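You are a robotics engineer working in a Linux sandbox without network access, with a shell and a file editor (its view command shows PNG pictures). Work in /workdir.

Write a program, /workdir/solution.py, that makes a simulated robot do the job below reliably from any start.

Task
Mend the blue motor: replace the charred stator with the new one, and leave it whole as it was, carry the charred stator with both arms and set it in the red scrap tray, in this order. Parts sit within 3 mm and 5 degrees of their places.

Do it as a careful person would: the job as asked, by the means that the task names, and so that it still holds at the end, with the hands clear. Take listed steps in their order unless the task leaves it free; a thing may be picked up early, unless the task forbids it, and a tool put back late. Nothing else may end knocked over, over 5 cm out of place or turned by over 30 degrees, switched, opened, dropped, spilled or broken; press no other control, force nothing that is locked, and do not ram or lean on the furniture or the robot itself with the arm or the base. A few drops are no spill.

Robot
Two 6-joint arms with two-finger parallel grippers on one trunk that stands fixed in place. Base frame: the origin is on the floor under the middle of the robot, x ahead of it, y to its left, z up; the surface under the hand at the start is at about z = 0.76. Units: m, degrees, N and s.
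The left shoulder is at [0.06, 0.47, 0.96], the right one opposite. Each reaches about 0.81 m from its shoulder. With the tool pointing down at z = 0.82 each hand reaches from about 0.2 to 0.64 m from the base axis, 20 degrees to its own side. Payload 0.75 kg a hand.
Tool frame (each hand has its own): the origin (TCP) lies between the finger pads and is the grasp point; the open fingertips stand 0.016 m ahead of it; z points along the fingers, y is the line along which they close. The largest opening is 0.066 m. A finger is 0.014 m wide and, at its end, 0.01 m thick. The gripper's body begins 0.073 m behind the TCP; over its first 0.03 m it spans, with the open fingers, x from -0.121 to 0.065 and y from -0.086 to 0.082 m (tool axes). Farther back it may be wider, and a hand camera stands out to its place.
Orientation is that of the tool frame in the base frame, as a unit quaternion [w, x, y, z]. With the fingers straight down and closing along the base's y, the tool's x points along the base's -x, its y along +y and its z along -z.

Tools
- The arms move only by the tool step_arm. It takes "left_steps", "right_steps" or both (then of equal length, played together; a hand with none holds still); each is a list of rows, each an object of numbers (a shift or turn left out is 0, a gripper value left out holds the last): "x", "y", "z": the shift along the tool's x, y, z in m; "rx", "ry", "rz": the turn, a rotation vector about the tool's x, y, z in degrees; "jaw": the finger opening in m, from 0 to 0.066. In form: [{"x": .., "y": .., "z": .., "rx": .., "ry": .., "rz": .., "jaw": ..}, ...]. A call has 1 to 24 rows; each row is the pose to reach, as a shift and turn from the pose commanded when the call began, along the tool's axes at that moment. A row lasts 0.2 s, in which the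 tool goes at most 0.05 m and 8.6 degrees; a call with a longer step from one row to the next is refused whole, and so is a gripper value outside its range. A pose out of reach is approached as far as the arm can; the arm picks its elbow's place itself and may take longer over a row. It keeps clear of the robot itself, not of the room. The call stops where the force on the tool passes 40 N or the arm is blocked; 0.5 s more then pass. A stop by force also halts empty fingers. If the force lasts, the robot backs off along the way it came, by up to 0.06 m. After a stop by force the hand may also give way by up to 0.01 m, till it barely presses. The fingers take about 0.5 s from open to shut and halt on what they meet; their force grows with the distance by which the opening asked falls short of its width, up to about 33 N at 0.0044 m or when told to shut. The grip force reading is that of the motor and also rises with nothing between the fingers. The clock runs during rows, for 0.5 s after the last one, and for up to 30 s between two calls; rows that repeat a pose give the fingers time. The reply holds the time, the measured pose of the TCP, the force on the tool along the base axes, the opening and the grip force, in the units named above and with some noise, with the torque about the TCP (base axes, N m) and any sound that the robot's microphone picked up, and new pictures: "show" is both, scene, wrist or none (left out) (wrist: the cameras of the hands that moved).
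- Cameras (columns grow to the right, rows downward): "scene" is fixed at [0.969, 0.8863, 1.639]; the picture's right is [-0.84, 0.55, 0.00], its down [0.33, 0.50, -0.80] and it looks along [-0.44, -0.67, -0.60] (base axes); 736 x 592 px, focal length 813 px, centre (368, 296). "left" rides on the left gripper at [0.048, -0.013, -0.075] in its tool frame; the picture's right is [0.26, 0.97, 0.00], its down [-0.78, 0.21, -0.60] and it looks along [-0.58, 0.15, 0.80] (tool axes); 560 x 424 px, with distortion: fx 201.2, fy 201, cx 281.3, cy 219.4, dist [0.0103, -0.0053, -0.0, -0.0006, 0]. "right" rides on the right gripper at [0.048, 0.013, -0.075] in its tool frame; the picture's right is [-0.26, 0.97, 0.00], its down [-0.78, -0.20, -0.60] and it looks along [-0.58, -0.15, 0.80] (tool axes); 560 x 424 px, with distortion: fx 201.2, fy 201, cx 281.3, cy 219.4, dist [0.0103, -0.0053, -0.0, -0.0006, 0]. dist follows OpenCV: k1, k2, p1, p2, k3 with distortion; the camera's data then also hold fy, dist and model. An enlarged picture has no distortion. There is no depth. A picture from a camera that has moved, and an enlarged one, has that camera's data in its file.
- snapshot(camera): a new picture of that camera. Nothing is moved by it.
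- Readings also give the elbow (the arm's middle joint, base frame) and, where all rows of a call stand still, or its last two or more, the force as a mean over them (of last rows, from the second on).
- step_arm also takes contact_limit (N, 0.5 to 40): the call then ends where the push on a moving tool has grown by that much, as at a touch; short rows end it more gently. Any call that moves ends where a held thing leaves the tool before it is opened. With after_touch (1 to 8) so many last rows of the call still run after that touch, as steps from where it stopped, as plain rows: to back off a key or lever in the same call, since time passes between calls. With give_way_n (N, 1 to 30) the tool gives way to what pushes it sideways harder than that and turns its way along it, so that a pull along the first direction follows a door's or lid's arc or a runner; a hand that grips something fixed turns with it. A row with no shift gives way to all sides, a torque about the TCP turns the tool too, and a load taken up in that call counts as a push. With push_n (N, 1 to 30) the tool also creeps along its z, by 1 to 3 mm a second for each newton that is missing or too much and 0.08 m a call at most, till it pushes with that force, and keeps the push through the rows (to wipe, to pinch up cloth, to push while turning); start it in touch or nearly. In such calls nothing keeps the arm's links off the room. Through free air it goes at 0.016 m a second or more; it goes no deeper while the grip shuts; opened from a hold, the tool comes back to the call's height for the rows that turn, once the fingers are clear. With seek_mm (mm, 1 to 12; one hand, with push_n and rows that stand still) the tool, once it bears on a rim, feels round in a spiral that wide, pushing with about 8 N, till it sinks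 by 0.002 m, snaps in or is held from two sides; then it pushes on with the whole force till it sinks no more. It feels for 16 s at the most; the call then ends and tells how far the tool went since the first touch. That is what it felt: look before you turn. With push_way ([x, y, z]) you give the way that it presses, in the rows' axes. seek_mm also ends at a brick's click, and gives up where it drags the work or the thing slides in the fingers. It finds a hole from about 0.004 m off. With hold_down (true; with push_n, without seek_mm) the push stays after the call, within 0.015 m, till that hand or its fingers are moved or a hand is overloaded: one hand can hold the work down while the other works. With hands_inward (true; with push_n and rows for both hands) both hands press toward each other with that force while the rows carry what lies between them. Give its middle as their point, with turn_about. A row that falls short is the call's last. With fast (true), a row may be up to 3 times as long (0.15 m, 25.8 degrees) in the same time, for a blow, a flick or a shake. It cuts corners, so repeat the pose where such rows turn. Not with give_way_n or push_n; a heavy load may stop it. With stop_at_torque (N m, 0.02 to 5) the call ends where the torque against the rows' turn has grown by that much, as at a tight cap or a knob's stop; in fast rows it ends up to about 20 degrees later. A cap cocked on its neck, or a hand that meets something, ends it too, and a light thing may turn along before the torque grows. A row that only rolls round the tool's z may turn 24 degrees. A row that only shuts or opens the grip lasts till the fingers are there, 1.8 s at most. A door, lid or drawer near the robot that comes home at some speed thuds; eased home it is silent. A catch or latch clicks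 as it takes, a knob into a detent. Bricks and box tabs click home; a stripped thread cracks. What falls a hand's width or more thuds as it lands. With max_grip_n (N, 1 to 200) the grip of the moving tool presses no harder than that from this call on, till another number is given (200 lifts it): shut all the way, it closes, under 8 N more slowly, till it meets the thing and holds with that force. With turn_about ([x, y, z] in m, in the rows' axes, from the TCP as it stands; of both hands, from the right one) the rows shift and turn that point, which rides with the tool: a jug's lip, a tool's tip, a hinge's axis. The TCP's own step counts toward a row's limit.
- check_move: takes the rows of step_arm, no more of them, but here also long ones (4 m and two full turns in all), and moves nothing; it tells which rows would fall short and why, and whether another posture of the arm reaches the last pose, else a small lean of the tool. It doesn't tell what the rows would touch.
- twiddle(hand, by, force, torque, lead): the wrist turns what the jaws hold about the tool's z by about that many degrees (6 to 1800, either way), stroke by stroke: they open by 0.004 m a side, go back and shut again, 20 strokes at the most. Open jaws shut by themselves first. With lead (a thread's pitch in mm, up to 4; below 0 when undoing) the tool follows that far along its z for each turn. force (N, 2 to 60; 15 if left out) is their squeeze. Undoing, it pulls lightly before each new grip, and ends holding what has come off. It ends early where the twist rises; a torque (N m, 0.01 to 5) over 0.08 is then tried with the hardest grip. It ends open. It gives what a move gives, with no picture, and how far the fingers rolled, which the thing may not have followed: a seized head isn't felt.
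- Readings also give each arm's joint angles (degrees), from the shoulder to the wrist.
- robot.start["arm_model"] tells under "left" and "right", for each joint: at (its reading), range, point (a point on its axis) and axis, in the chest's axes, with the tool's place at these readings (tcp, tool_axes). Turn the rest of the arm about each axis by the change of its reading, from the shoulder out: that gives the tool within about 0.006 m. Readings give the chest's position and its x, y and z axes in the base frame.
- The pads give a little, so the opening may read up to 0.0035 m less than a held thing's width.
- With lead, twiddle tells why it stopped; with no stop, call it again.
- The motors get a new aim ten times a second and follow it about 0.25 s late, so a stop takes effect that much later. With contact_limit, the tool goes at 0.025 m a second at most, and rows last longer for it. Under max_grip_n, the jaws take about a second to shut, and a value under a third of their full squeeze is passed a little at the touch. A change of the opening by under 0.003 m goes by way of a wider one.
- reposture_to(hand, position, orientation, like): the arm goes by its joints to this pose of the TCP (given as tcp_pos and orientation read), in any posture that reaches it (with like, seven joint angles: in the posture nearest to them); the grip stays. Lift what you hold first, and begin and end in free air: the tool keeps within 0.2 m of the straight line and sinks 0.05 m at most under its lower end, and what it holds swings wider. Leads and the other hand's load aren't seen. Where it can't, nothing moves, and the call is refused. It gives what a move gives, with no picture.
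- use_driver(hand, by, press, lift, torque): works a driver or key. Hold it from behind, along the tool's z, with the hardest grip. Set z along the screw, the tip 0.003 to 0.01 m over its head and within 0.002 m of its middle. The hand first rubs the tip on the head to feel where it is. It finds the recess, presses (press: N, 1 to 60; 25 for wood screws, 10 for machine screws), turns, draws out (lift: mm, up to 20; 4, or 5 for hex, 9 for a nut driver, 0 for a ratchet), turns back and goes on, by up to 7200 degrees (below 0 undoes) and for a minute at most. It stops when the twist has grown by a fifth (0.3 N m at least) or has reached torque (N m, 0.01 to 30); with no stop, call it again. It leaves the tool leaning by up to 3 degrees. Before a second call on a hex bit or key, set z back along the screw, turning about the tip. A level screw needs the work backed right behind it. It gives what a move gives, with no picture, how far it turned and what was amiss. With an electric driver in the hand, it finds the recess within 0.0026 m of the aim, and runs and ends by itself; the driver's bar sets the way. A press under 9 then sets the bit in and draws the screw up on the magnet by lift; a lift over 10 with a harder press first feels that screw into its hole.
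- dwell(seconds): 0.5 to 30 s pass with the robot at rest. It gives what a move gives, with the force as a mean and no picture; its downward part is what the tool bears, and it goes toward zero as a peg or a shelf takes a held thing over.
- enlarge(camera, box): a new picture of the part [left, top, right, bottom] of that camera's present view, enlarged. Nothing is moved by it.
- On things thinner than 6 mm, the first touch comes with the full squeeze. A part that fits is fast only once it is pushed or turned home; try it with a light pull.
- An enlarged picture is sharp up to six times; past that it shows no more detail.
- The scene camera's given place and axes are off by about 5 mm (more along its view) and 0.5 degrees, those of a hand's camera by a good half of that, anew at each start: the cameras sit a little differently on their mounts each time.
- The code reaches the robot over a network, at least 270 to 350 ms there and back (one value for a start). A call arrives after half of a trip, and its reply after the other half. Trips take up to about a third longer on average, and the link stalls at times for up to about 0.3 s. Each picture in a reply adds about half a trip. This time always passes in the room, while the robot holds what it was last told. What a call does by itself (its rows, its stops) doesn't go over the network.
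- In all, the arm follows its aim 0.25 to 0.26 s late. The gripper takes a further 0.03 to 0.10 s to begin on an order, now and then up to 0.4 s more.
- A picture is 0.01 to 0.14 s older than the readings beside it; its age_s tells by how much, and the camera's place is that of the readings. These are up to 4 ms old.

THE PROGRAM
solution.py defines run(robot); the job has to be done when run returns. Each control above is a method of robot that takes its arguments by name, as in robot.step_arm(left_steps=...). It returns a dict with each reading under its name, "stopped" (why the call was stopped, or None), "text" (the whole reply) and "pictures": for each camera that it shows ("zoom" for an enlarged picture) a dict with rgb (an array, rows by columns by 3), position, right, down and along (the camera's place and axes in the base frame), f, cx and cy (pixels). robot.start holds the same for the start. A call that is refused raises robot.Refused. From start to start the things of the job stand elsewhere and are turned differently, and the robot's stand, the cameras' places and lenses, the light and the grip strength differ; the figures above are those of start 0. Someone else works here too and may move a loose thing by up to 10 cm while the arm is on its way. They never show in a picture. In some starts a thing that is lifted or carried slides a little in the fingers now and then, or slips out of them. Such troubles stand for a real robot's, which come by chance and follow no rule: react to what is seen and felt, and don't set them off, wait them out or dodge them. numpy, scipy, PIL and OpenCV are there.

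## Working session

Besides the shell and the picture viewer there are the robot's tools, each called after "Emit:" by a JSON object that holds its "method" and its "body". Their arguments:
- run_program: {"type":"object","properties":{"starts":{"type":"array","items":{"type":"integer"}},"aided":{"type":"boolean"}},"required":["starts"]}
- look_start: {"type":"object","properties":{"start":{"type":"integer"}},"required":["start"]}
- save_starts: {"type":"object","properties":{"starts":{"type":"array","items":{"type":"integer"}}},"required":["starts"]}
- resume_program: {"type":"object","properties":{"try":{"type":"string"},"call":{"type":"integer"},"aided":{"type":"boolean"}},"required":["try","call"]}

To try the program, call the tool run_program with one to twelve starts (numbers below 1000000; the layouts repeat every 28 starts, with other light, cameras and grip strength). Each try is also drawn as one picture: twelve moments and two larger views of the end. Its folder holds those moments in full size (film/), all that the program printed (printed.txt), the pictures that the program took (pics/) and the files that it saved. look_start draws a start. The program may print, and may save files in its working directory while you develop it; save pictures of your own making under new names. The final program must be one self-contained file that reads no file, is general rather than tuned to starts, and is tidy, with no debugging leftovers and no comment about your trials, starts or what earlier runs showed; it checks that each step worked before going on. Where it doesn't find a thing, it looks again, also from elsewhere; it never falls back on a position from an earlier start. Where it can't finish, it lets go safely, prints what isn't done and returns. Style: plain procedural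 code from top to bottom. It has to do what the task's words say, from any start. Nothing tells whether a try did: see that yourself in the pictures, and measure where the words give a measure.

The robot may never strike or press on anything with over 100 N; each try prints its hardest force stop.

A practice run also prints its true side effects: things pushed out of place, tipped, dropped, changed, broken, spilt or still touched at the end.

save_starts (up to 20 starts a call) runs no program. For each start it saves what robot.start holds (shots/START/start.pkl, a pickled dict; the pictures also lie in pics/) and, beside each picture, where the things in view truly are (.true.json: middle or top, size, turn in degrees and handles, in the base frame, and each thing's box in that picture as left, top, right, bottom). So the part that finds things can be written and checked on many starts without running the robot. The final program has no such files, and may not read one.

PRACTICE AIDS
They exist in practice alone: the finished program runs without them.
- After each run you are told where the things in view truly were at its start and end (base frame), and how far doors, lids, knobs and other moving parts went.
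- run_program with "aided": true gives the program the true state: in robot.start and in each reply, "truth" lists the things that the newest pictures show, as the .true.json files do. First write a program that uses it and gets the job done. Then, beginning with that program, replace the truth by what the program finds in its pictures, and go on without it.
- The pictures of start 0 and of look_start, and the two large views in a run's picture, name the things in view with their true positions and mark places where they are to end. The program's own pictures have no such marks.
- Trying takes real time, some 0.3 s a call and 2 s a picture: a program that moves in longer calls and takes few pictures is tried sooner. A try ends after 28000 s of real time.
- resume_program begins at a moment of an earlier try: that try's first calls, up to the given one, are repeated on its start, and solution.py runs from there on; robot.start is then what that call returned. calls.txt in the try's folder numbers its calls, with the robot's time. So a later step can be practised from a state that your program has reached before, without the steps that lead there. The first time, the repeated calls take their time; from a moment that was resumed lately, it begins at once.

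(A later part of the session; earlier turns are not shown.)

Emit:
{"method": "run_program", "body": {"starts": [420,421,422,423,424,425,426,427,441,443,458,470], "aided": true}}

```text
start 420: the program ran to its end; ended at 879 s after 491 calls; force stops 0; side effects: none; picture: runs/064_start420/film.png
truly, at the start (base frame, m): blue fan bottom cover middle [0.511, -0.281, 0.778], turned -90.0 degrees; new stator middle [0.509, 0.032, 0.853], turned -55.0 degrees; blue fan top cover middle [0.511, -0.281, 0.818], turned -90.0 degrees; charred stator middle [0.511, -0.281, 0.837], turned -90.0 degrees; scrap top [0.544, 0.28, 0.764], turned -85.0 degrees; stator rest middle [0.509, 0.032, 0.775], turned -55.0 degrees
truly, at the end (base frame, m): blue fan bottom cover middle [0.511, -0.277, 0.778], turned -91.0 degrees; new stator middle [0.511, -0.278, 0.837], turned -90.0 degrees; blue fan top cover middle [0.511, -0.277, 0.818], turned -90.0 degrees; charred stator middle [0.526, 0.253, 0.836], turned -61.0 degrees; scrap top [0.537, 0.275, 0.764], turned -86.0 degrees; red scrap tray middle [0.537, 0.275, 0.777], turned -86.0 degrees
truly, parts that move: tare key slides from 0 (shut) to 2 (open) mm: -0 at the start, -0 to -0 on the way, -0 at the end; turn counter turns from 0 (shut) to 360 (open) degrees: 0 at the start, 0 to 0 on the way, 0 at the end; combination pliers handle turns from 0 (shut) to 32 (open) degrees: 0 at the start, 0 to 0 on the way, 0 at the end

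start 421: the program ran to its end; ended at 860 s after 492 calls; force stops 1, the hardest at 40 N; side effects: none; picture: runs/064_start421/film.png
truly, at the start (base frame, m): blue fan bottom cover middle [0.521, -0.183, 0.778], turned -88.0 degrees; new stator middle [0.529, 0.028, 0.853], turned -81.0 degrees; blue fan top cover middle [0.521, -0.183, 0.818], turned -88.0 degrees; charred stator middle [0.521, -0.183, 0.837], turned -88.0 degrees; scrap top [0.508, 0.23, 0.764], turned -91.0 degrees; stator rest middle [0.529, 0.028, 0.775], turned -81.0 degrees; red scrap tray middle [0.508, 0.23, 0.777], turned -91.0 degrees; tare key middle [0.704, -0.142, 0.781], slid to -0.0 (shut 0.0, open 0.002)
truly, at the end (base frame, m): blue fan bottom cover middle [0.526, -0.181, 0.778], turned -89.0 degrees; new stator middle [0.526, -0.181, 0.837], turned -88.0 degrees; blue fan top cover middle [0.526, -0.181, 0.818], turned -89.0 degrees; charred stator middle [0.495, 0.205, 0.836], turned -64.0 degrees; scrap top [0.506, 0.227, 0.764], turned -91.0 degrees; red scrap tray middle [0.506, 0.227, 0.777], turned -91.0 degrees
truly, parts that move: tare key slides from 0 (shut) to 2 (open) mm: -0 at the start, -0 to -0 on the way, -0 at the end; turn counter turns from 0 (shut) to 360 (open) degrees: 0 at the start, 0 to 0 on the way, 0 at the end; combination pliers handle turns from 0 (shut) to 32 (open) degrees: 0 at the start, 0 to 0 on the way, 0 at the end

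start 422: the program ran to its end; ended at 783 s after 450 calls; force stops 0; side effects: none; picture: runs/064_start422/film.png
truly, at the start (base frame, m): blue fan bottom cover middle [0.478, -0.226, 0.778], turned -97.0 degrees; new stator middle [0.502, 0.013, 0.853], turned -82.0 degrees; blue fan top cover middle [0.478, -0.226, 0.818], turned -97.0 degrees; charred stator middle [0.478, -0.226, 0.837], turned -97.0 degrees; scrap top [0.528, 0.29, 0.764], turned -88.0 degrees; stator rest middle [0.502, 0.013, 0.775], turned -82.0 degrees; red scrap tray middle [0.528, 0.29, 0.777], turned -88.0 degrees; grey fan top cover middle [0.758, -0.378, 0.833], turned 130.0 degrees; grey fan stator middle [0.758, -0.378, 0.853], turned 130.0 degrees; wire brush middle [0.685, 0.17, 0.78], turned 87.0 degrees; grey fan bottom cover middle [0.758, -0.378, 0.794], turned 130.0 degrees
truly, at the end (base frame, m): blue fan bottom cover middle [0.479, -0.227, 0.778], turned -98.0 degrees; new stator middle [0.479, -0.227, 0.837], turned -98.0 degrees; blue fan top cover middle [0.479, -0.227, 0.818], turned -97.0 degrees; charred stator middle [0.515, 0.261, 0.836], turned -76.0 degrees; scrap top [0.524, 0.285, 0.764], turned -88.0 degrees; red scrap tray middle [0.524, 0.285, 0.777], turned -88.0 degrees
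truly, parts that move: tare key slides from 0 (shut) to 2 (open) mm: -0 at the start, -0 to -0 on the way, -0 at the end; turn counter turns from 0 (shut) to 360 (open) degrees: 0 at the start, 0 to 0 on the way, 0 at the end

start 423: the program ran to its end; ended at 881 s after 492 calls; force stops 0; side effects: none; picture: runs/064_start423/film.png
truly, at the start (base frame, m): blue fan bottom cover middle [0.486, -0.246, 0.778], turned -73.0 degrees; new stator middle [0.515, -0.018, 0.853], turned -97.0 degrees; blue fan top cover middle [0.486, -0.246, 0.818], turned -73.0 degrees; charred stator middle [0.486, -0.246, 0.837], turned -73.0 degrees; scrap top [0.519, 0.297, 0.764], turned -97.0 degrees; stator rest middle [0.515, -0.018, 0.775], turned -97.0 degrees; red scrap tray middle [0.519, 0.297, 0.777], turned -97.0 degrees; wire brush middle [0.685, 0.17, 0.78], turned 87.0 degrees
truly, at the end (base frame, m): blue fan bottom cover middle [0.484, -0.242, 0.778], turned -75.0 degrees; new stator middle [0.484, -0.242, 0.837], turned -74.0 degrees; blue fan top cover middle [0.484, -0.242, 0.818], turned -75.0 degrees; charred stator middle [0.505, 0.27, 0.836], turned -51.0 degrees; scrap top [0.519, 0.294, 0.764], turned -96.0 degrees; red scrap tray middle [0.519, 0.294, 0.777], turned -96.0 degrees
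truly, parts that move: tare key slides from 0 (shut) to 2 (open) mm: -0 at the start, -0 to -0 on the way, -0 at the end; turn counter turns from 0 (shut) to 360 (open) degrees: 0 at the start, 0 to 0 on the way, 0 at the end

start 424: the program ran to its end; ended at 857 s after 472 calls; force stops 0; side effects: none; picture: runs/064_start424/film.png
truly, at the start (base frame, m): blue fan bottom cover middle [0.502, -0.203, 0.778], turned -94.0 degrees; new stator middle [0.524, 0.006, 0.853], turned -78.0 degrees; blue fan top cover middle [0.502, -0.203, 0.818], turned -94.0 degrees; charred stator middle [0.502, -0.203, 0.837], turned -94.0 degrees; scrap top [0.528, 0.239, 0.764], turned -78.0 degrees; stator rest middle [0.524, 0.006, 0.775], turned -78.0 degrees; red scrap tray middle [0.528, 0.239, 0.777], turned -78.0 degrees; grey fan top cover middle [0.758, -0.378, 0.833], turned 130.0 degrees; grey fan stator middle [0.758, -0.378, 0.853], turned 130.0 degrees; grey fan bottom cover middle [0.758, -0.378, 0.794], turned 130.0 degrees; tare key middle [0.704, -0.142, 0.781], slid to -0.0 (shut 0.0, open 0.002); wire brush middle [0.685, 0.17, 0.78], turned 87.0 degrees; notebook middle [0.79, -0.341, 0.768], turned 50.0 degrees; sample former set middle [0.54, -0.735, 0.823], turned -90.0 degrees
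truly, at the end (base frame, m): blue fan bottom cover middle [0.506, -0.206, 0.778], turned -97.0 degrees; new stator middle [0.506, -0.205, 0.837], turned -96.0 degrees; blue fan top cover middle [0.506, -0.206, 0.818], turned -95.0 degrees; charred stator middle [0.525, 0.214, 0.836], turned -64.0 degrees; scrap top [0.529, 0.238, 0.764], turned -78.0 degrees; red scrap tray middle [0.529, 0.238, 0.777], turned -78.0 degrees
truly, parts that move: tare key slides from 0 (shut) to 2 (open) mm: -0 at the start, -0 to -0 on the way, -0 at the end; turn counter turns from 0 (shut) to 360 (open) degrees: 0 at the start, 0 to 0 on the way, 0 at the end; combination pliers handle turns from 0 (shut) to 32 (open) degrees: 0 at the start, 0 to 0 on the way, 0 at the end

start 425: the program ran to its end; ended at 899 s after 498 calls; force stops 0; side effects: none; picture: runs/064_start425/film.png
truly, at the start (base frame, m): blue fan bottom cover middle [0.517, -0.2, 0.778], turned -95.0 degrees; new stator middle [0.549, 0.01, 0.853], turned -93.0 degrees; blue fan top cover middle [0.517, -0.2, 0.818], turned -95.0 degrees; charred stator middle [0.517, -0.2, 0.837], turned -95.0 degrees; scrap top [0.58, 0.22, 0.764], turned -95.0 degrees; stator rest middle [0.549, 0.01, 0.775], turned -93.0 degrees
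truly, at the end (base frame, m): blue fan bottom cover middle [0.519, -0.205, 0.778], turned -100.0 degrees; new stator middle [0.519, -0.205, 0.837], turned -101.0 degrees; blue fan top cover middle [0.519, -0.205, 0.818], turned -98.0 degrees; charred stator middle [0.568, 0.197, 0.836], turned -71.0 degrees; scrap top [0.582, 0.216, 0.764], turned -94.0 degrees; red scrap tray middle [0.582, 0.216, 0.777], turned -94.0 degrees
truly, parts that move: tare key slides from 0 (shut) to 2 (open) mm: -0 at the start, -0 to -0 on the way, -0 at the end; combination pliers handle turns from 0 (shut) to 32 (open) degrees: 0 at the start, 0 to 0 on the way, 0 at the end; turn counter turns from 0 (shut) to 360 (open) degrees: 0 at the start, 0 to 0 on the way, 0 at the end

start 426: the program ran to its end; ended at 813 s after 455 calls; force stops 0; side effects: none; picture: runs/064_start426/film.png
truly, at the start (base frame, m): blue fan bottom cover middle [0.508, -0.211, 0.778], turned -95.0 degrees; new stator middle [0.51, 0.016, 0.853], turned -128.0 degrees; blue fan top cover middle [0.508, -0.211, 0.818], turned -95.0 degrees; charred stator middle [0.508, -0.211, 0.837], turned -95.0 degrees; scrap top [0.547, 0.282, 0.764], turned -91.0 degrees; stator rest middle [0.51, 0.016, 0.775], turned -128.0 degrees
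truly, at the end (base frame, m): blue fan bottom cover middle [0.514, -0.217, 0.778], turned -97.0 degrees; new stator middle [0.514, -0.217, 0.837], turned -96.0 degrees; blue fan top cover middle [0.514, -0.217, 0.818], turned -97.0 degrees; charred stator middle [0.535, 0.252, 0.836], turned -74.0 degrees; scrap top [0.544, 0.276, 0.764], turned -92.0 degrees; red scrap tray middle [0.544, 0.276, 0.777], turned -92.0 degrees
truly, parts that move: tare key slides from 0 (shut) to 2 (open) mm: -0 at the start, -0 to -0 on the way, -0 at the end; turn counter turns from 0 (shut) to 360 (open) degrees: 0 at the start, 0 to 0 on the way, 0 at the end; combination pliers handle turns from 0 (shut) to 32 (open) degrees: 0 at the start, 0 to 0 on the way, 0 at the end

start 427: the program ran to its end; ended at 898 s after 515 calls; force stops 0; side effects: none; picture: runs/064_start427/film.png
truly, at the start (base frame, m): blue fan bottom cover middle [0.49, -0.181, 0.778], turned -71.0 degrees; new stator middle [0.526, 0.032, 0.853], turned -88.0 degrees; blue fan top cover middle [0.49, -0.181, 0.818], turned -71.0 degrees; charred stator middle [0.49, -0.181, 0.837], turned -71.0 degrees; scrap top [0.52, 0.256, 0.764], turned -95.0 degrees; stator rest middle [0.526, 0.032, 0.775], turned -88.0 degrees; red scrap tray middle [0.52, 0.256, 0.777], turned -95.0 degrees; grey fan top cover middle [0.758, -0.378, 0.833], turned 130.0 degrees; grey fan stator middle [0.758, -0.378, 0.853], turned 130.0 degrees; grey fan bottom cover middle [0.758, -0.378, 0.794], turned 130.0 degrees; tare key middle [0.704, -0.142, 0.781], slid to -0.0 (shut 0.0, open 0.002); wire brush middle [0.685, 0.17, 0.78], turned 87.0 degrees
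truly, at the end (base frame, m): blue fan bottom cover middle [0.504, -0.205, 0.778], turned -72.0 degrees; new stator middle [0.504, -0.205, 0.837], turned -72.0 degrees; blue fan top cover middle [0.504, -0.205, 0.818], turned -74.0 degrees; charred stator middle [0.511, 0.233, 0.836], turned -53.0 degrees; scrap top [0.52, 0.254, 0.764], turned -96.0 degrees; red scrap tray middle [0.52, 0.254, 0.777], turned -96.0 degrees
truly, parts that move: tare key slides from 0 (shut) to 2 (open) mm: -0 at the start, -0 to -0 on the way, -0 at the end; turn counter turns from 0 (shut) to 360 (open) degrees: 0 at the start, 0 to 0 on the way, 0 at the end

start 441: the program ran to its end; ended at 882 s after 513 calls; force stops 0; side effects: none; picture: runs/064_start441/film.png
truly, at the start (base frame, m): blue fan bottom cover middle [0.561, -0.223, 0.778], turned -89.0 degrees; new stator middle [0.557, -0.002, 0.853], turned -98.0 degrees; blue fan top cover middle [0.561, -0.223, 0.818], turned -89.0 degrees; charred stator middle [0.561, -0.223, 0.837], turned -89.0 degrees; scrap top [0.585, 0.238, 0.764], turned -88.0 degrees; stator rest middle [0.557, -0.002, 0.775], turned -98.0 degrees
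truly, at the end (base frame, m): blue fan bottom cover middle [0.561, -0.219, 0.778], turned -92.0 degrees; new stator middle [0.561, -0.219, 0.837], turned -91.0 degrees; blue fan top cover middle [0.561, -0.219, 0.818], turned -92.0 degrees; charred stator middle [0.573, 0.209, 0.836], turned -67.0 degrees; scrap top [0.584, 0.232, 0.764], turned -88.0 degrees; red scrap tray middle [0.584, 0.232, 0.777], turned -88.0 degrees
truly, parts that move: tare key slides from 0 (shut) to 2 (open) mm: -0 at the start, -0 to -0 on the way, -0 at the end; turn counter turns from 0 (shut) to 360 (open) degrees: 0 at the start, 0 to 0 on the way, 0 at the end

start 443: the program ran to its end; ended at 1193 s after 689 calls; force stops 0; side effects: none; picture: runs/064_start443/film.png
truly, at the start (base frame, m): blue fan bottom cover middle [0.537, -0.216, 0.778], turned -91.0 degrees; new stator middle [0.585, 0.0, 0.853], turned -89.0 degrees; blue fan top cover middle [0.537, -0.216, 0.818], turned -91.0 degrees; charred stator middle [0.537, -0.216, 0.837], turned -91.0 degrees; scrap top [0.552, 0.241, 0.764], turned -91.0 degrees; stator rest middle [0.585, 0.0, 0.775], turned -89.0 degrees; red scrap tray middle [0.552, 0.241, 0.777], turned -91.0 degrees; wire brush middle [0.735, 0.12, 0.78], turned 87.0 degrees
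truly, at the end (base frame, m): blue fan bottom cover middle [0.54, -0.216, 0.778], turned -90.0 degrees; new stator middle [0.54, -0.216, 0.837], turned -91.0 degrees; blue fan top cover middle [0.54, -0.216, 0.818], turned -90.0 degrees; charred stator middle [0.548, 0.22, 0.836], turned -67.0 degrees; scrap top [0.555, 0.244, 0.764], turned -89.0 degrees; red scrap tray middle [0.555, 0.244, 0.777], turned -89.0 degrees
truly, parts that move: tare key slides from 0 (shut) to 2 (open) mm: -0 at the start, -0 to -0 on the way, -0 at the end; turn counter turns from 0 (shut) to 360 (open) degrees: 0 at the start, 0 to 0 on the way, 0 at the end; combination pliers handle turns from 0 (shut) to 32 (open) degrees: 0 at the start, 0 to 0 on the way, 0 at the end

start 458: the program ran to its end; ended at 879 s after 481 calls; force stops 0; side effects: none; picture: runs/064_start458/film.png
truly, at the start (base frame, m): blue fan bottom cover middle [0.551, -0.234, 0.778], turned -95.0 degrees; new stator middle [0.53, 0.024, 0.853], turned -94.0 degrees; blue fan top cover middle [0.551, -0.234, 0.818], turned -95.0 degrees; charred stator middle [0.551, -0.234, 0.837], turned -95.0 degrees; scrap top [0.592, 0.274, 0.764], turned -88.0 degrees; stator rest middle [0.53, 0.024, 0.775], turned -94.0 degrees; red scrap tray middle [0.592, 0.274, 0.777], turned -88.0 degrees
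truly, at the end (base frame, m): blue fan bottom cover middle [0.549, -0.23, 0.778], turned -99.0 degrees; new stator middle [0.549, -0.23, 0.837], turned -100.0 degrees; blue fan top cover middle [0.549, -0.23, 0.818], turned -98.0 degrees; charred stator middle [0.582, 0.246, 0.836], turned -67.0 degrees; scrap top [0.589, 0.269, 0.764], turned -87.0 degrees; red scrap tray middle [0.589, 0.269, 0.777], turned -87.0 degrees
truly, parts that move: tare key slides from 0 (shut) to 2 (open) mm: -0 at the start, -0 to -0 on the way, -0 at the end; turn counter turns from 0 (shut) to 360 (open) degrees: 0 at the start, 0 to 0 on the way, 0 at the end

start 470: the program ran to its end; ended at 856 s after 494 calls; force stops 0; side effects: none; picture: runs/064_start470/film.png
truly, at the start (base frame, m): blue fan bottom cover middle [0.511, -0.199, 0.778], turned -94.0 degrees; new stator middle [0.508, 0.046, 0.853], turned -112.0 degrees; blue fan top cover middle [0.511, -0.199, 0.818], turned -94.0 degrees; charred stator middle [0.511, -0.199, 0.837], turned -94.0 degrees; scrap top [0.541, 0.291, 0.764], turned -86.0 degrees; stator rest middle [0.508, 0.046, 0.775], turned -112.0 degrees; red scrap tray middle [0.541, 0.291, 0.777], turned -86.0 degrees; wire brush middle [0.685, 0.17, 0.78], turned 87.0 degrees
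truly, at the end (base frame, m): blue fan bottom cover middle [0.515, -0.201, 0.778], turned -95.0 degrees; new stator middle [0.515, -0.201, 0.837], turned -94.0 degrees; blue fan top cover middle [0.515, -0.201, 0.818], turned -94.0 degrees; charred stator middle [0.533, 0.256, 0.836], turned -78.0 degrees; scrap top [0.54, 0.284, 0.764], turned -86.0 degrees; red scrap tray middle [0.54, 0.284, 0.777], turned -86.0 degrees; stator rest middle [0.513, 0.046, 0.775], turned -112.0 degrees
truly, parts that move: tare key slides from 0 (shut) to 2 (open) mm: -0 at the start, -0 to -0 on the way, -0 at the end; turn counter turns from 0 (shut) to 360 (open) degrees: 0 at the start, 0 to 0 on the way, 0 at the end; combination pliers handle turns from 0 (shut) to 32 (open) degrees: 0 at the start, 0 to 0 on the way, 0 at the end
```

```bash
cd /workdir; ls dev runs | head -120; cat dev/final.sh; cat dev/s2.sh
```

```text
dev:
bias.py
cams.py
dbg.py
drift.py
e0.py
e1.py
e10.py
e11.py
e12.py
e13.py
e14.py
e15.py
e16.py
e17.py
e18.py
e19.py
e2.py
e20.py
e21.py
e22.py
e3.py
e4.py
e5.py
e6.py
e7.py
e8.py
e9.py
ed.py
edge.py
edge2.py
f1.py
f2.py
final.sh
flats.py
g1.py
io_.py
jump.py
lg.sh
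ls.sh
m1.png
m2.png
merits.py
mk.sh
mont.py
p0_head.py
p1_vision.py
p2_camera.py
p3_motion.py
p4_look.py
p5_hands.py
p6_job.py
pops.py
res.py
restyaw.py
s2.sh
slips.py
st.sh
t1.py
t10.py
t11.py
t12.py
t13.py
t14.py
t15.py
t16.py
t17.py
t2.py
t20.py
t21.py
t3.py
t4.py
t5.py
t6.py
t7.py
t8.py
t9.py
tab.py
vs.py
vt.py
x1.py
x2.py
x3.py
x4.py
x5.py
x6.py
x7.py
x8.py
x9.py
xlib.py
zfit.py

runs:
003_start9
004_start9
005_start10
006_start7
007_start10
008_start10
009_start10
010_start10
011_start11
011_start16
011_start22
011_start27
011_start7
011_start8
012_start7
013_start7
014_start7
015_start7
016_start7
017_start7
018_start0
019_start7
020_start7
021_start8
022_start8
023_start7
024_start0
#!/bin/bash
# clean build: no debug lines
cd /workdir/dev; python3 - <<'P'
import glob,re
parts=[''.join(l for l in open(f) if not l.rstrip().endswith('#D')).strip('\n') for f in sorted(glob.glob('p[0-9]_*.py'))]
open('../solution.py','w').write('\n\n\n'.join(parts)+'\n')
P
python3 -m py_compile ../solution.py; python3 -m pyflakes ../solution.py 2>/dev/null; wc -l ../solution.py
#!/bin/bash
# s2.sh PREFIX: compact steps and troubles
cd /workdir; dev/st.sh $(ls runs | grep ^$1) | python3 -c "
import sys,re
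for l in sys.stdin:
    if l.startswith('##'): print(l.strip(),end=' '); continue
    out=[];last=None;n=0;tr=False
    for it in l.strip().split(';'):
        m=re.match(r'([a-z_]+)@(\d+)',it)
        if m:
            if m[1]==last:
                n+=1
                if n==2 and not tr: out.append('|'+m[1][:9]); tr=True
                if n>=2: out.append('+'+m[2])
            else: n=0;tr=False
            last=m[1];at=m[2]
        elif 'heard: pop' in it or 'heard: snap' in it or 'left over' in it or not it.strip(): continue
        else:
            if not tr: out.append('|'+last[:9]+'@'+at); tr=True
            out.append('['+it.strip()[:70]+']')
    print(' '.join(out),'END',last,at)
"
```

```bash
cd /workdir; dev/s2.sh 064 2>&1 | cut -c1-220 | head -150
```

```text
## 064_start420 |close_mot@203 [Trouble: the right hand doesn't see the cover] +285 |clear_res +348 END end 491
## 064_start421 |open_moto@56 [STOP 135.2 stopped in row 2 (right hand): the held thing left the tool] [the commanded pose is now the measured one] [Trouble: the cover doesn't come off] [STOP 211.9 stopped in row 3 (righ
## 064_start422  END end 450
## 064_start423  END end 492
## 064_start424  END end 472
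## 064_start425  END end 498
## 064_start426 |tray_home@416 [left hand out of reach, approached as far as the arm can: row 1 (row 1] [short by 0.0 m and 3.0 degree] END end 455
## 064_start427 |make_way@330 [STOP 606.8 stopped in row 6 (left hand): the held thing left the tool] [the commanded pose is now the measured one] [Trouble: the fingers missed the shaft] +408 END end 515
## 064_start441 |close_mot@241 [Trouble: the right hand doesn't see the cover] +312 END end 513
## 064_start443 |push_rest +80 |close_mot@370 [Trouble: the right hand doesn't see the cover] +497 END end 689
## 064_start458  END end 481
## 064_start470 |make_way@315 [Trouble: the charred stator has been moved] +364 END end 494
```

```bash
cd /workdir; dev/final.sh; awk 'length>120' solution.py | wc -l; grep -nE '#D|log_|rep\(|mark\(|show\(|TRUTH|truth|open\(' solution.py; sed -n 1,420p solution.py
```

```text
1656 ../solution.py
0
"""Mend the blue fan motor and take the charred stator to the scrap tray with both arms."""
import re

import cv2
import numpy as np
from scipy.ndimage import gaussian_filter1d, minimum_filter1d
from scipy.spatial.transform import Rotation

UP = np.array([0.0, 0.0, 1.0])
BENCH = 0.76
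IN_MOTOR, ON_REST, IN_TRAY = 0.765, 0.781, 0.764    # the heights of a stator's foot
ON_MOTOR = 0.796                                    # and of the cover's, when it is home


# ---------------------------------------------------------------- geometry
# A pose is a pair (point, rotation matrix). A part's origin is the middle of its foot.

def unit(v):
    return v / (np.linalg.norm(v, axis=-1, keepdims=True) + 1e-12)


def spin(vector):
    return Rotation.from_rotvec(vector).as_matrix()


def about_z(degrees):
    return spin(UP * np.radians(degrees))


def swing(a, b):
    """The smallest rotation that takes the direction a to the direction b."""
    axis = np.cross(a, b)
    return spin(unit(axis) * np.arctan2(np.linalg.norm(axis), a @ b))


def compose(a, b):
    return a[0] + a[1] @ b[0], a[1] @ b[1]


def inverse(a):
    return -a[1].T @ a[0], a[1].T


def angle_between(a, b):
    return np.degrees(np.arccos(np.clip(unit(a) @ unit(b), -1, 1)))


def wrap(degrees, period=360):
    return (degrees + period / 2) % period - period / 2


def heading(v):
    return np.degrees(np.arctan2(v[1], v[0]))


def flat(v):
    return np.array([v[0], v[1], 0.0])


def project(cam, points):
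    d = points - cam["position"]
    depth = np.maximum(d @ cam["along"], 1e-3)
    x, y = d @ cam["right"] / depth, d @ cam["down"] / depth
    if "dist" in cam:
        k1, k2, p1, p2, _ = cam["dist"]
        r2 = np.minimum(x * x + y * y, 4.0)
        gain = 1 + k1 * r2 + k2 * r2 * r2
        x, y = (x * gain + 2 * p1 * x * y + p2 * (r2 + 2 * x * x),
                y * gain + p1 * (r2 + 2 * y * y) + 2 * p2 * x * y)
    return np.stack([cam["cx"] + cam["f"] * x, cam["cy"] + cam.get("fy", cam["f"]) * y], -1)


def sample(image, uv):
    """Bilinear values of an image at pixel places of any shape; zero outside it."""
    points = uv.reshape(-1, 2).astype(np.float32)
    count = len(points)
    padded = np.zeros((-(-max(count, 1) // 1024) * 1024, 2), np.float32)
    padded[:count] = points
    values = cv2.remap(image, padded.reshape(-1, 1024, 2), None, cv2.INTER_LINEAR)
    return values.reshape((-1,) + image.shape[2:])[:count].reshape(uv.shape[:-1] + image.shape[2:])


# ---------------------------------------------------------------- the parts' shapes
# circles: (radius, height, weight); walls: (radius, bottom, top, weight);
# solid: cones (bottom, top, lower radius, upper radius) that hide what lies behind;
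# paint: rings (radius, height, colour, weight) that show that colour (or, weighted below zero, don't).

COVER = dict(
    circles=[(0.098, 0.0058, 1), (0.0846, 0.0137, 0.7), (0.0859, 0.0072, 0.5), (0.0496, 0.0275, 1),
             (0.0216, 0.0429, 2), (0.0218, 0.0328, 1), (0.0097, 0.044, 3)],
    walls=[(0.022, 0.033, 0.043, 1)],
    solid=[(0, 0.0058, 0.098, 0.098), (0.0058, 0.0137, 0.0859, 0.0846), (0.0137, 0.0275, 0.0846, 0.0496),
           (0.0275, 0.0328, 0.0496, 0.0218), (0.0328, 0.0435, 0.0218, 0.0216)],
    paint=[(0.092, 0.006, "blue", 1), (0.075, 0.017, "blue", 1), (0.058, 0.024, "blue", 1),
           (0.036, 0.030, "blue", 1), (0.112, 0.005, "blue", -1)])
SHAFT_IN_COVER = dict(circles=[(0.0073, 0.112, 2), (0.0038, 0.1135, 1)], walls=[(0.0075, 0.046, 0.111, 1.5)],
                      solid=[(0.044, 0.112, 0.0075, 0.0075)], paint=[])
MOTOR = {key: COVER[key] + SHAFT_IN_COVER[key] for key in COVER}
HOUSING = dict(
    circles=[(0.098, 0.0355, 1), (0.082, 0.0363, 0.7), (0.081, 0.0446, 1), (0.0703, 0.0458, 1)],
    walls=[],
    solid=[(0, 0.022, 0.03, 0.086), (0.022, 0.032, 0.086, 0.086), (0.032, 0.036, 0.098, 0.098),
           (0.036, 0.045, 0.082, 0.081)],
    paint=[(0.075, 0.045, "pink", 3), (0.090, 0.036, "pink", -1), (0.062, 0.045, "pink", -1)])
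STATOR = dict(
    circles=[(0.0669, 0.0377, 1), (0.0669, 0.0199, 0.7), (0.0496, 0.0436, 0.4), (0.0174, 0.0689, 1.5),
             (0.0149, 0.0695, 1), (0.0174, 0.0592, 1), (0.0073, 0.1436, 2), (0.0038, 0.145, 1.5)],
    walls=[(0.0075, 0.072, 0.142, 2), (0.0175, 0.06, 0.068, 1), (0.0669, 0.021, 0.037, 1)],
    solid=[(0, 0.02, 0.0175, 0.0175), (0.02, 0.0377, 0.0669, 0.0669), (0.0377, 0.042, 0.064, 0.061),
           (0.059, 0.069, 0.0174, 0.0174), (0.042, 0.1436, 0.0075, 0.0075)],
    paint=[(0.057, 0.042, "copper", 1), (0.041, 0.041, "copper", 2), (0.026, 0.038, "copper", -1),
           (0.08, 0.037, "copper", -1)])
SEATED = dict(  # a stator in the housing
    circles=STATOR["circles"] + [(radius, height - 0.005, weight) for radius, height, weight in HOUSING["circles"]],
    walls=STATOR["walls"], paint=STATOR["paint"] + [(0.075, 0.04, "pink", 2)],
    solid=STATOR["solid"] + [(bottom - 0.005, top - 0.005, *radii) for bottom, top, *radii in HOUSING["solid"]])


def square(half_x, half_y, height, weight, corner=0.0):
    """The four sides of a level rectangle, as lines that stop short of its corners."""
    return [line for side in (-1, 1) for line in (
        ((side * half_x, corner - half_y, height), (side * half_x, half_y - corner, height), weight),
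        ((corner - half_x, side * half_y, height), (half_x - corner, side * half_y, height), weight))]


def frame(half_x, half_y, height):
    """Points along the sides of a level rectangle."""
    return np.concatenate([np.linspace(a, b, 9)[:-1] for a, b, _ in square(half_x, half_y, height, 0, 0.01)])


TRAY = dict(
    circles=[], walls=[], solid=[], paint=[], blocks=[(0.1, 0.095, 0, 0.035)],
    lines=square(0.1, 0.095, 0.035, 1, 0.015) + square(0.0985, 0.0935, 0.002, 1, 0.015),
    patches=[(frame(0.096, 0.091, 0.034), "red", 1), (frame(0.101, 0.096, 0.008), "red", 1),
             (frame(0.05, 0.05, 0.035), "red", 0.5), (frame(0.105, 0.1, 0), "red", -1),
             (frame(0.105, 0.1, 0.037), "red", -1)])
REST = dict(
    circles=[(0.0165, 0.03, 2)], walls=[], solid=[], paint=[], blocks=[(0.05, 0.05, 0, 0.03)],
    lines=square(0.05, 0.05, 0.03, 1) + square(0.05, 0.05, 0.001, 0.5),
    patches=[(frame(0.043, 0.043, 0.03), "wood", 1), (frame(0.028, 0.028, 0.03), "wood", 0.5),
             (frame(0.056, 0.056, 0), "wood", -1), (frame(0.056, 0.056, 0.032), "wood", -1)])


def circle(radius, height, count):
    a = np.linspace(0, 2 * np.pi, count, endpoint=False)
    return (np.stack([radius * np.cos(a), radius * np.sin(a), np.full(count, height)], 1),
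            np.stack([-np.sin(a), np.cos(a), np.zeros(count)], 1))


def hidden_by(shape, pose, points, eye):
    """Which of the points a part hides from the eye."""
    points, eye = (points - pose[0]) @ pose[1], (eye - pose[0]) @ pose[1]
    way = eye - points
    length = np.linalg.norm(way, axis=1, keepdims=True)
    steps = np.minimum(np.arange(0.002, 0.24, 0.002)[None], length)
    ray = points[:, None] + steps[..., None] * (way / length)[:, None]
    r, z = np.hypot(ray[..., 0], ray[..., 1]), ray[..., 2]
    inside = np.zeros(r.shape, bool)
    for z0, z1, r0, r1 in shape["solid"]:
        inside |= (z > z0) & (z < z1 - 0.0007) & (r < r0 + (r1 - r0) * (z - z0) / (z1 - z0) - 0.0007)
    for half_x, half_y, z0, z1 in shape.get("blocks", []):
        inside |= ((abs(ray[..., 0]) < half_x - 0.001) & (abs(ray[..., 1]) < half_y - 0.001)
                   & (z > z0) & (z < z1 - 0.001))
    return inside.any(1)


def visible(view, shape, pose, local, others):
    """Which of a part's points a view shows. The others are shapes, each with its offset and its turn."""
    world = pose[0] + local @ pose[1].T
    eye = view["position"]
    seen = (sample(view["clear"], project(view, world)) > 0.99) & ((world - eye) @ view["along"] > 0.015)
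    for other, (offset, turn) in [(shape, (0, pose[1]))] + list(others):
        seen &= ~hidden_by(other, (pose[0] + offset, turn), world, eye)
    return seen


def outline(view, shape, pose, others=()):
    """Points, tangents and weights of the part's edges that this view shows."""
    eye = (view["position"] - pose[0]) @ pose[1]
    pieces = []
    for radius, height, weight in shape["circles"]:
        pieces.append(circle(radius, height, int(14 + radius * 750)) + (weight,))
    lines = list(shape.get("lines", []))
    for radius, z0, z1, weight in shape["walls"]:
        distance = np.hypot(eye[0], eye[1])
        if distance > radius * 1.5:
            for side in (-1, 1):
                a = np.arctan2(eye[1], eye[0]) + side * np.arccos(radius / distance)
                x, y = radius * np.cos(a), radius * np.sin(a)
                lines.append(((x, y, z0), (x, y, z1), weight))
    for a, b, weight in lines:
        a, b = np.array(a), np.array(b)
        count = int(3 + np.linalg.norm(b - a) / shape.get("pitch", 0.005))
        pieces.append((np.linspace(a, b, count), np.tile(unit(b - a), (count, 1)), weight))
    points, tangents = (np.concatenate([piece[k] for piece in pieces]) for k in (0, 1))
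    weights = np.concatenate([np.full(len(piece[0]), float(piece[2])) for piece in pieces])
    seen = visible(view, shape, pose, points, others)
    return points[seen], tangents[seen], weights[seen]


def paint_points(view, shape, pose, others=()):
    """Points of the part that this view shows, with each one's colour index and weight."""
    rings = [(circle(radius, height, 36)[0], colour, weight) for radius, height, colour, weight in shape["paint"]]
    rings += shape.get("patches", [(np.zeros((0, 3)), "red", 0)])
    points = np.concatenate([ring[0] for ring in rings])
    colours = np.concatenate([np.full(len(ring[0]), ring[1]) for ring in rings])
    weights = np.concatenate([np.full(len(ring[0]), float(ring[2])) for ring in rings])
    seen = visible(view, shape, pose, points + UP * 0.002, others)
    if "blocks" in shape:
        world = placed(pose, points)
        seen &= (weights > 0) | ~hidden_by(shape, pose, world, 2 * world - view["position"])
    return points[seen], colours[seen], weights[seen]


# ---------------------------------------------------------------- pictures
# Colours: (hue in degrees, hue spread, least and greatest saturation).

COLOURS = dict(blue=(213, 16, 0.25, 1.0), pink=(352, 20, 0.11, 0.58), copper=(20, 12, 0.42, 1.0),
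               red=(4, 12, 0.33, 1.0), wood=(33, 9, 0.42, 1.0), lead=(356, 11, 0.45, 1.0))


def prepare(picture):
    """A picture with the maps that the fitting needs."""
    view = dict(picture)
    rgb = picture["rgb"].astype(np.float32) / 255
    view["tone"] = cv2.GaussianBlur(np.sqrt(rgb + 0.01), (0, 0), 0.7)
    dx, dy = cv2.Sobel(view["tone"], -1, 1, 0) / 8, cv2.Sobel(view["tone"], -1, 0, 1) / 8
    xx, yy, xy = (dx * dx).sum(2), (dy * dy).sum(2), (dx * dy).sum(2)
    strength = cv2.GaussianBlur(xx + yy, (0, 0), 1.5) + 0.012 ** 2
    view["edges"] = np.dstack([xx - yy, 2 * xy]) / strength[..., None]
    smooth = cv2.GaussianBlur(rgb, (0, 0), 1.0)
    hue, saturation, value = cv2.split(cv2.cvtColor(smooth, cv2.COLOR_RGB2HSV))
    for colour, (middle, spread, low, high) in COLOURS.items():
        view[colour] = (np.clip(2 - abs(wrap(hue - middle)) / spread * 1.3, 0, 1)
                        * np.clip((saturation - low) / 0.1 + 0.5, 0, 1)
                        * np.clip((high - saturation) / 0.1 + 0.5 + (high == 1), 0, 1)
                        * np.clip(value / 0.1 - 0.5, 0, 1))
    view["clear"] = np.zeros(rgb.shape[:2], np.float32)
    view["clear"][2:-2, 2:-2] = 1
    return view


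def blurred(view, name, blur):
    if (name, blur) not in view:
        view[name, blur] = cv2.GaussianBlur(view[name], (0, 0), blur)
    return view[name, blur]


def nudge(pose, steps):
    """Poses shifted by steps[..., :3] and turned by steps[..., 3:] about the part's middle."""
    turn = spin(steps[..., 3:]) @ pose[1]
    return pose[0] + (pose[1][:, 2] - turn[..., 2]) * 0.04 + steps[..., :3], turn


def placed(poses, local):
    return poses[0][..., None, :] + local @ np.swapaxes(poses[1], -1, -2)


def pixel_slopes(view, pose, steps, points):
    """Where points of a nudged part lie in the picture, and how they move with each further step."""
    uv = project(view, placed(nudge(pose, steps + np.eye(7, 6, -1) * 1e-5), points))
    return uv[0], (uv[1:] - uv[0]) / 1e-5


def edge_normals(view, pose, points, tangents):
    along = project(view, placed(pose, points + tangents * 1e-4)) - project(view, placed(pose, points))
    return unit(along)[:, ::-1] * [1, -1]


def doubt(view, pose, shift, rise, lean, aim, turn=0):
    """Covariance of a part's pose: its own shift, rise (m), lean and turn, and the camera's aim (degrees)."""
    arm = np.cross(pose[0] + UP * 0.04 - view["position"], np.eye(3))
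    camera = np.vstack([arm, np.eye(3)]) * np.radians(aim)
    own = np.r_[shift, shift, rise, np.radians([lean, lean, turn])] + 1e-5
    return camera @ camera.T + np.diag(own ** 2)


def search(view, shape, pose, cover, others, random):
    """The nudge of a guessed pose that suits the picture best, by an annealed random search."""
    prior, parents, reach, rounds = np.linalg.inv(cover), np.zeros((1, 6)), None, 0
    while reach is None or reach > 0.8:
        if rounds % 3 == 0:
            centre = parents[0]
            points, tangents, weights = outline(view, shape, nudge(pose, centre), others)
            spots, colours, tints = paint_points(view, shape, nudge(pose, centre), others)
            if len(points) < 12:
                break
            uv, slopes = pixel_slopes(view, pose, centre, np.vstack([points, spots]))
            n, count = edge_normals(view, nudge(pose, centre), points, tangents), len(points)
            facing = np.stack([n[:, 0] ** 2 - n[:, 1] ** 2, 2 * n[:, 0] * n[:, 1]], 1) * weights[:, None]
            across = (slopes[:, :count] * n).sum(-1)
            metric = across * weights @ across.T / weights.sum()
            reach = reach or 2 * np.sqrt(np.trace(metric @ cover)) + 1
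        spread = np.linalg.cholesky(np.linalg.inv(prior * (1 + 0.3 * rounds) + metric / reach ** 2))
        size = 1500 if rounds < 3 else 500
        steps = parents[random.integers(len(parents), size=size)] + random.standard_normal((size, 6)) @ spread.T
        steps[:len(parents)] = parents
        moved = (uv.ravel() + (steps - centre) @ slopes.reshape(6, -1)).reshape(size, -1, 2)
        blur = int(np.clip(2 ** np.round(np.log2(reach * 0.35)), 1, 8))
        score = (sample(blurred(view, "edges", blur), moved[:, :count]).reshape(size, -1) @ facing.ravel()
                 * blur ** 0.7 / max(weights.sum(), 30))
        for colour in set(colours):
            pick = np.flatnonzero(colours == colour)
            score += (sample(blurred(view, colour, blur), moved[:, count + pick]) @ tints[pick]
                      / max(tints[tints > 0].sum(), 20))
        score -= 0.004 * (steps @ prior * steps).sum(1)
        parents = steps[np.argsort(-score)[:16]]
        reach, rounds = reach * 0.72, rounds + 1
    return parents[0]


def edge_offsets(view, uv, normals, reach):
    """How far along its normal each point's edge lies, in pixels, and how clear it is."""
    t = np.arange(-reach - 1.0, reach + 1.01, 0.5)
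    line = uv[:, None] + t[None, :, None] * normals[:, None]
    side = normals[:, None, ::-1] * [1, -1]
    tone = sum(sample(view["tone"], line + k * side) for k in (-1.5, 0, 1.5)) / 3
    slope = np.linalg.norm(tone[:, 2:] - tone[:, :-2], axis=-1)
    before, at, after = slope[:, :-2], slope[:, 1:-1], slope[:, 2:]
    t = t[2:-2]
    merit = np.where((at >= before) & (at > after), np.sqrt(at) * np.exp(-(t / reach) ** 2), 0)
    rows, k = np.arange(len(uv)), merit.argmax(1)
    before, at, after = before[rows, k], at[rows, k], after[rows, k]
    offset = t[k] + 0.25 * np.clip((after - before) / (2 * at - before - after + 1e-9), -1, 1)
    return offset, np.where(merit[rows, k] > 0, np.clip(at / 0.02 - 0.3, 0, 1), 0)


def polish(view, shape, guess, cover, others, total):
    """Draws a nudged pose onto the picture's edges; tells it and its merit: how well edges and paint bear it out."""
    pose, prior, share = nudge(guess, total), np.linalg.inv(cover), 0.0
    scale = np.clip(view["f"] / np.linalg.norm(pose[0] + UP * 0.04 - view["position"]) / 1800, 1, 2)
    points, tangents, weights = outline(view, shape, pose, others)
    if len(points) < 12:
        return pose, 0.0
    for reach in (3, 3, 2, 2):
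        uv, slopes = pixel_slopes(view, guess, total, points)
        normals = edge_normals(view, pose, points, tangents)
        offset, clear = edge_offsets(view, uv, normals, np.round(reach * scale))
        across, step = (slopes * normals).sum(-1), np.zeros(6)
        for _ in range(4):
            miss = (offset - step @ across) / scale
            w = weights * clear / (1 + (miss / (0.3 * reach)) ** 2) / (3 * scale) ** 2
            step = np.linalg.solve(across * w @ across.T + prior, across * w @ offset - prior @ total)
        total = total + step
        pose = nudge(guess, total)
        share = (weights * clear) @ (abs(miss) < 1.0) / max(weights.sum(), 40)
    spots, colours, tints = paint_points(view, shape, pose, others)
    uv = project(view, placed(pose, spots))
    paint = sum(sample(view[colour], uv[colours == colour]) @ tints[colours == colour] for colour in set(colours))
    return pose, share + 0.4 * min(paint / max(tints[tints > 0].sum(), 20), share)


def fit(view, shape, guess, cover, others=()):
    """A part's pose in a picture and its merit; the best of three searches where the first is doubtful."""
    fits, random = [], np.random.default_rng(0)
    while not fits or len(fits) < 3 and 0.35 < max(merit for _, merit in fits) < 1:
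        fits.append(polish(view, shape, guess, cover, others, search(view, shape, guess, cover, others, random)))
    return max(fits, key=lambda found: found[1])


def round_about(view, image, pose, radius, height):
    """An image's values on a ring of a part, for every half degree."""
    return sample(image, project(view, placed(pose, circle(radius, height, 720)[0])))


def ring_blur(values, degrees):
    return gaussian_filter1d(values, 2 * degrees, mode="wrap")


def turn_by_holes(view, shape, pose, others=()):
    """How far a cover or the housing is turned from a pose, by the three holes in its flange, and how clearly."""
    height, tone, dark = 0.036 if shape is HOUSING else 0.005, np.log(view["tone"].mean(-1)), []
    for radius in (0.09, 0.091, 0.092):
        on, outside = (ring_blur(round_about(view, tone, pose, r, height), 0.5) for r in (radius, radius + 0.004))
        dark.append(np.minimum.reduce([np.roll(on, 6), np.roll(on, -6), outside + 0.05]) - on)
    seen = visible(view, shape, pose, circle(0.091, height + 0.001, 720)[0], others)
    score = ring_blur((np.clip(np.max(dark, 0), 0, None) * seen).reshape(3, -1).sum(0), 0.5)
    rival = np.roll(score, -score.argmax())[12:-12].max()
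    return wrap(score.argmax() / 2 - 90, 120), score.max() / (rival + 0.01)


def turn_by_leads(view, pose, others=()):
    """How far a stator is turned from a pose, by its fourteen coils and its two red leads, and how clearly."""
    copper = round_about(view, view["copper"], pose, 0.058, 0.043)
    seen = visible(view, STATOR, pose, circle(0.058, 0.044, 720)[0], others)
    wave = (copper - copper.mean()) * seen @ np.exp(14j * np.radians(np.arange(720) / 2))
    turns, score = (np.angle(-wave, deg=True) + 360 * np.arange(14)) / 14, np.zeros(14)
    for radius, height, spread in ((0.03, 0.046, 16), (0.035, 0.047, 15), (0.04, 0.047, 14.5), (0.044, 0.046, 14)):
        seen = minimum_filter1d(visible(view, STATOR, pose, circle(radius, height, 720)[0], others), 21, mode="wrap")
        red = np.clip(ring_blur(round_about(view, view["lead"], pose, radius, height), 3) * 4, 0, 1)
        for side in (-1, 1):
            score += (red - 0.5 * seen)[np.round(2 * (turns + side * spread)).astype(int) % 720]
    return wrap(turns[score.argmax()]), np.diff(np.sort(score))[-1]


def likely_places(view, shape, height):
    """The places on the bench where a part's colours show best, the best first."""
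    feet = np.stack(np.meshgrid(np.arange(0.32, 0.74, 0.006), np.arange(-0.6, 0.5, 0.006), height), -1).reshape(-1, 3)
    whole = dict(view, clear=np.ones_like(view["clear"]))
    middle = view["position"] + view["along"] * (height - view["position"][2]) / view["along"][2]
    spots, colours, tints = paint_points(whole, shape, (middle, about_z(90)))
    uv = project(view, feet[:, None] + spots @ about_z(90).T)
    score = sum(sample(view[colour], uv[:, colours == colour]) @ tints[colours == colour] for colour in set(colours))
    places = []
    while len(places) < 3 and score.max() > 0.12 * tints[tints > 0].sum():
        places.append(feet[score.argmax()])
        score[np.linalg.norm(feet - places[-1], axis=1) < 0.08] = 0
    return places


def likely_falls(view, foot):
    """The poses of a cover fallen on an open motor at a place that suit a picture's colours best."""
    def blueness(pose):
        spots, _, tints = paint_points(view, COVER, pose)
        return sample(view["blue"], project(view, placed(pose, spots))) @ tints

    falls = [(0, 0.075, 5), (0, 0.111, 17), (0, 0.115, 45), (0.053, 0.079, 54), (0.09, 0.05, 33), (0.125, 0.028, 17),
             (0.17, 0.02, 12)]      # how far out and up it lies, and how much it leans
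    poses = [(foot + about_z(way) @ [out, 0, up], spin(about_z(way)[:, 1] * np.radians(lean)))
             for out, up, lean in falls for way in range(0, 360, 20)]
```

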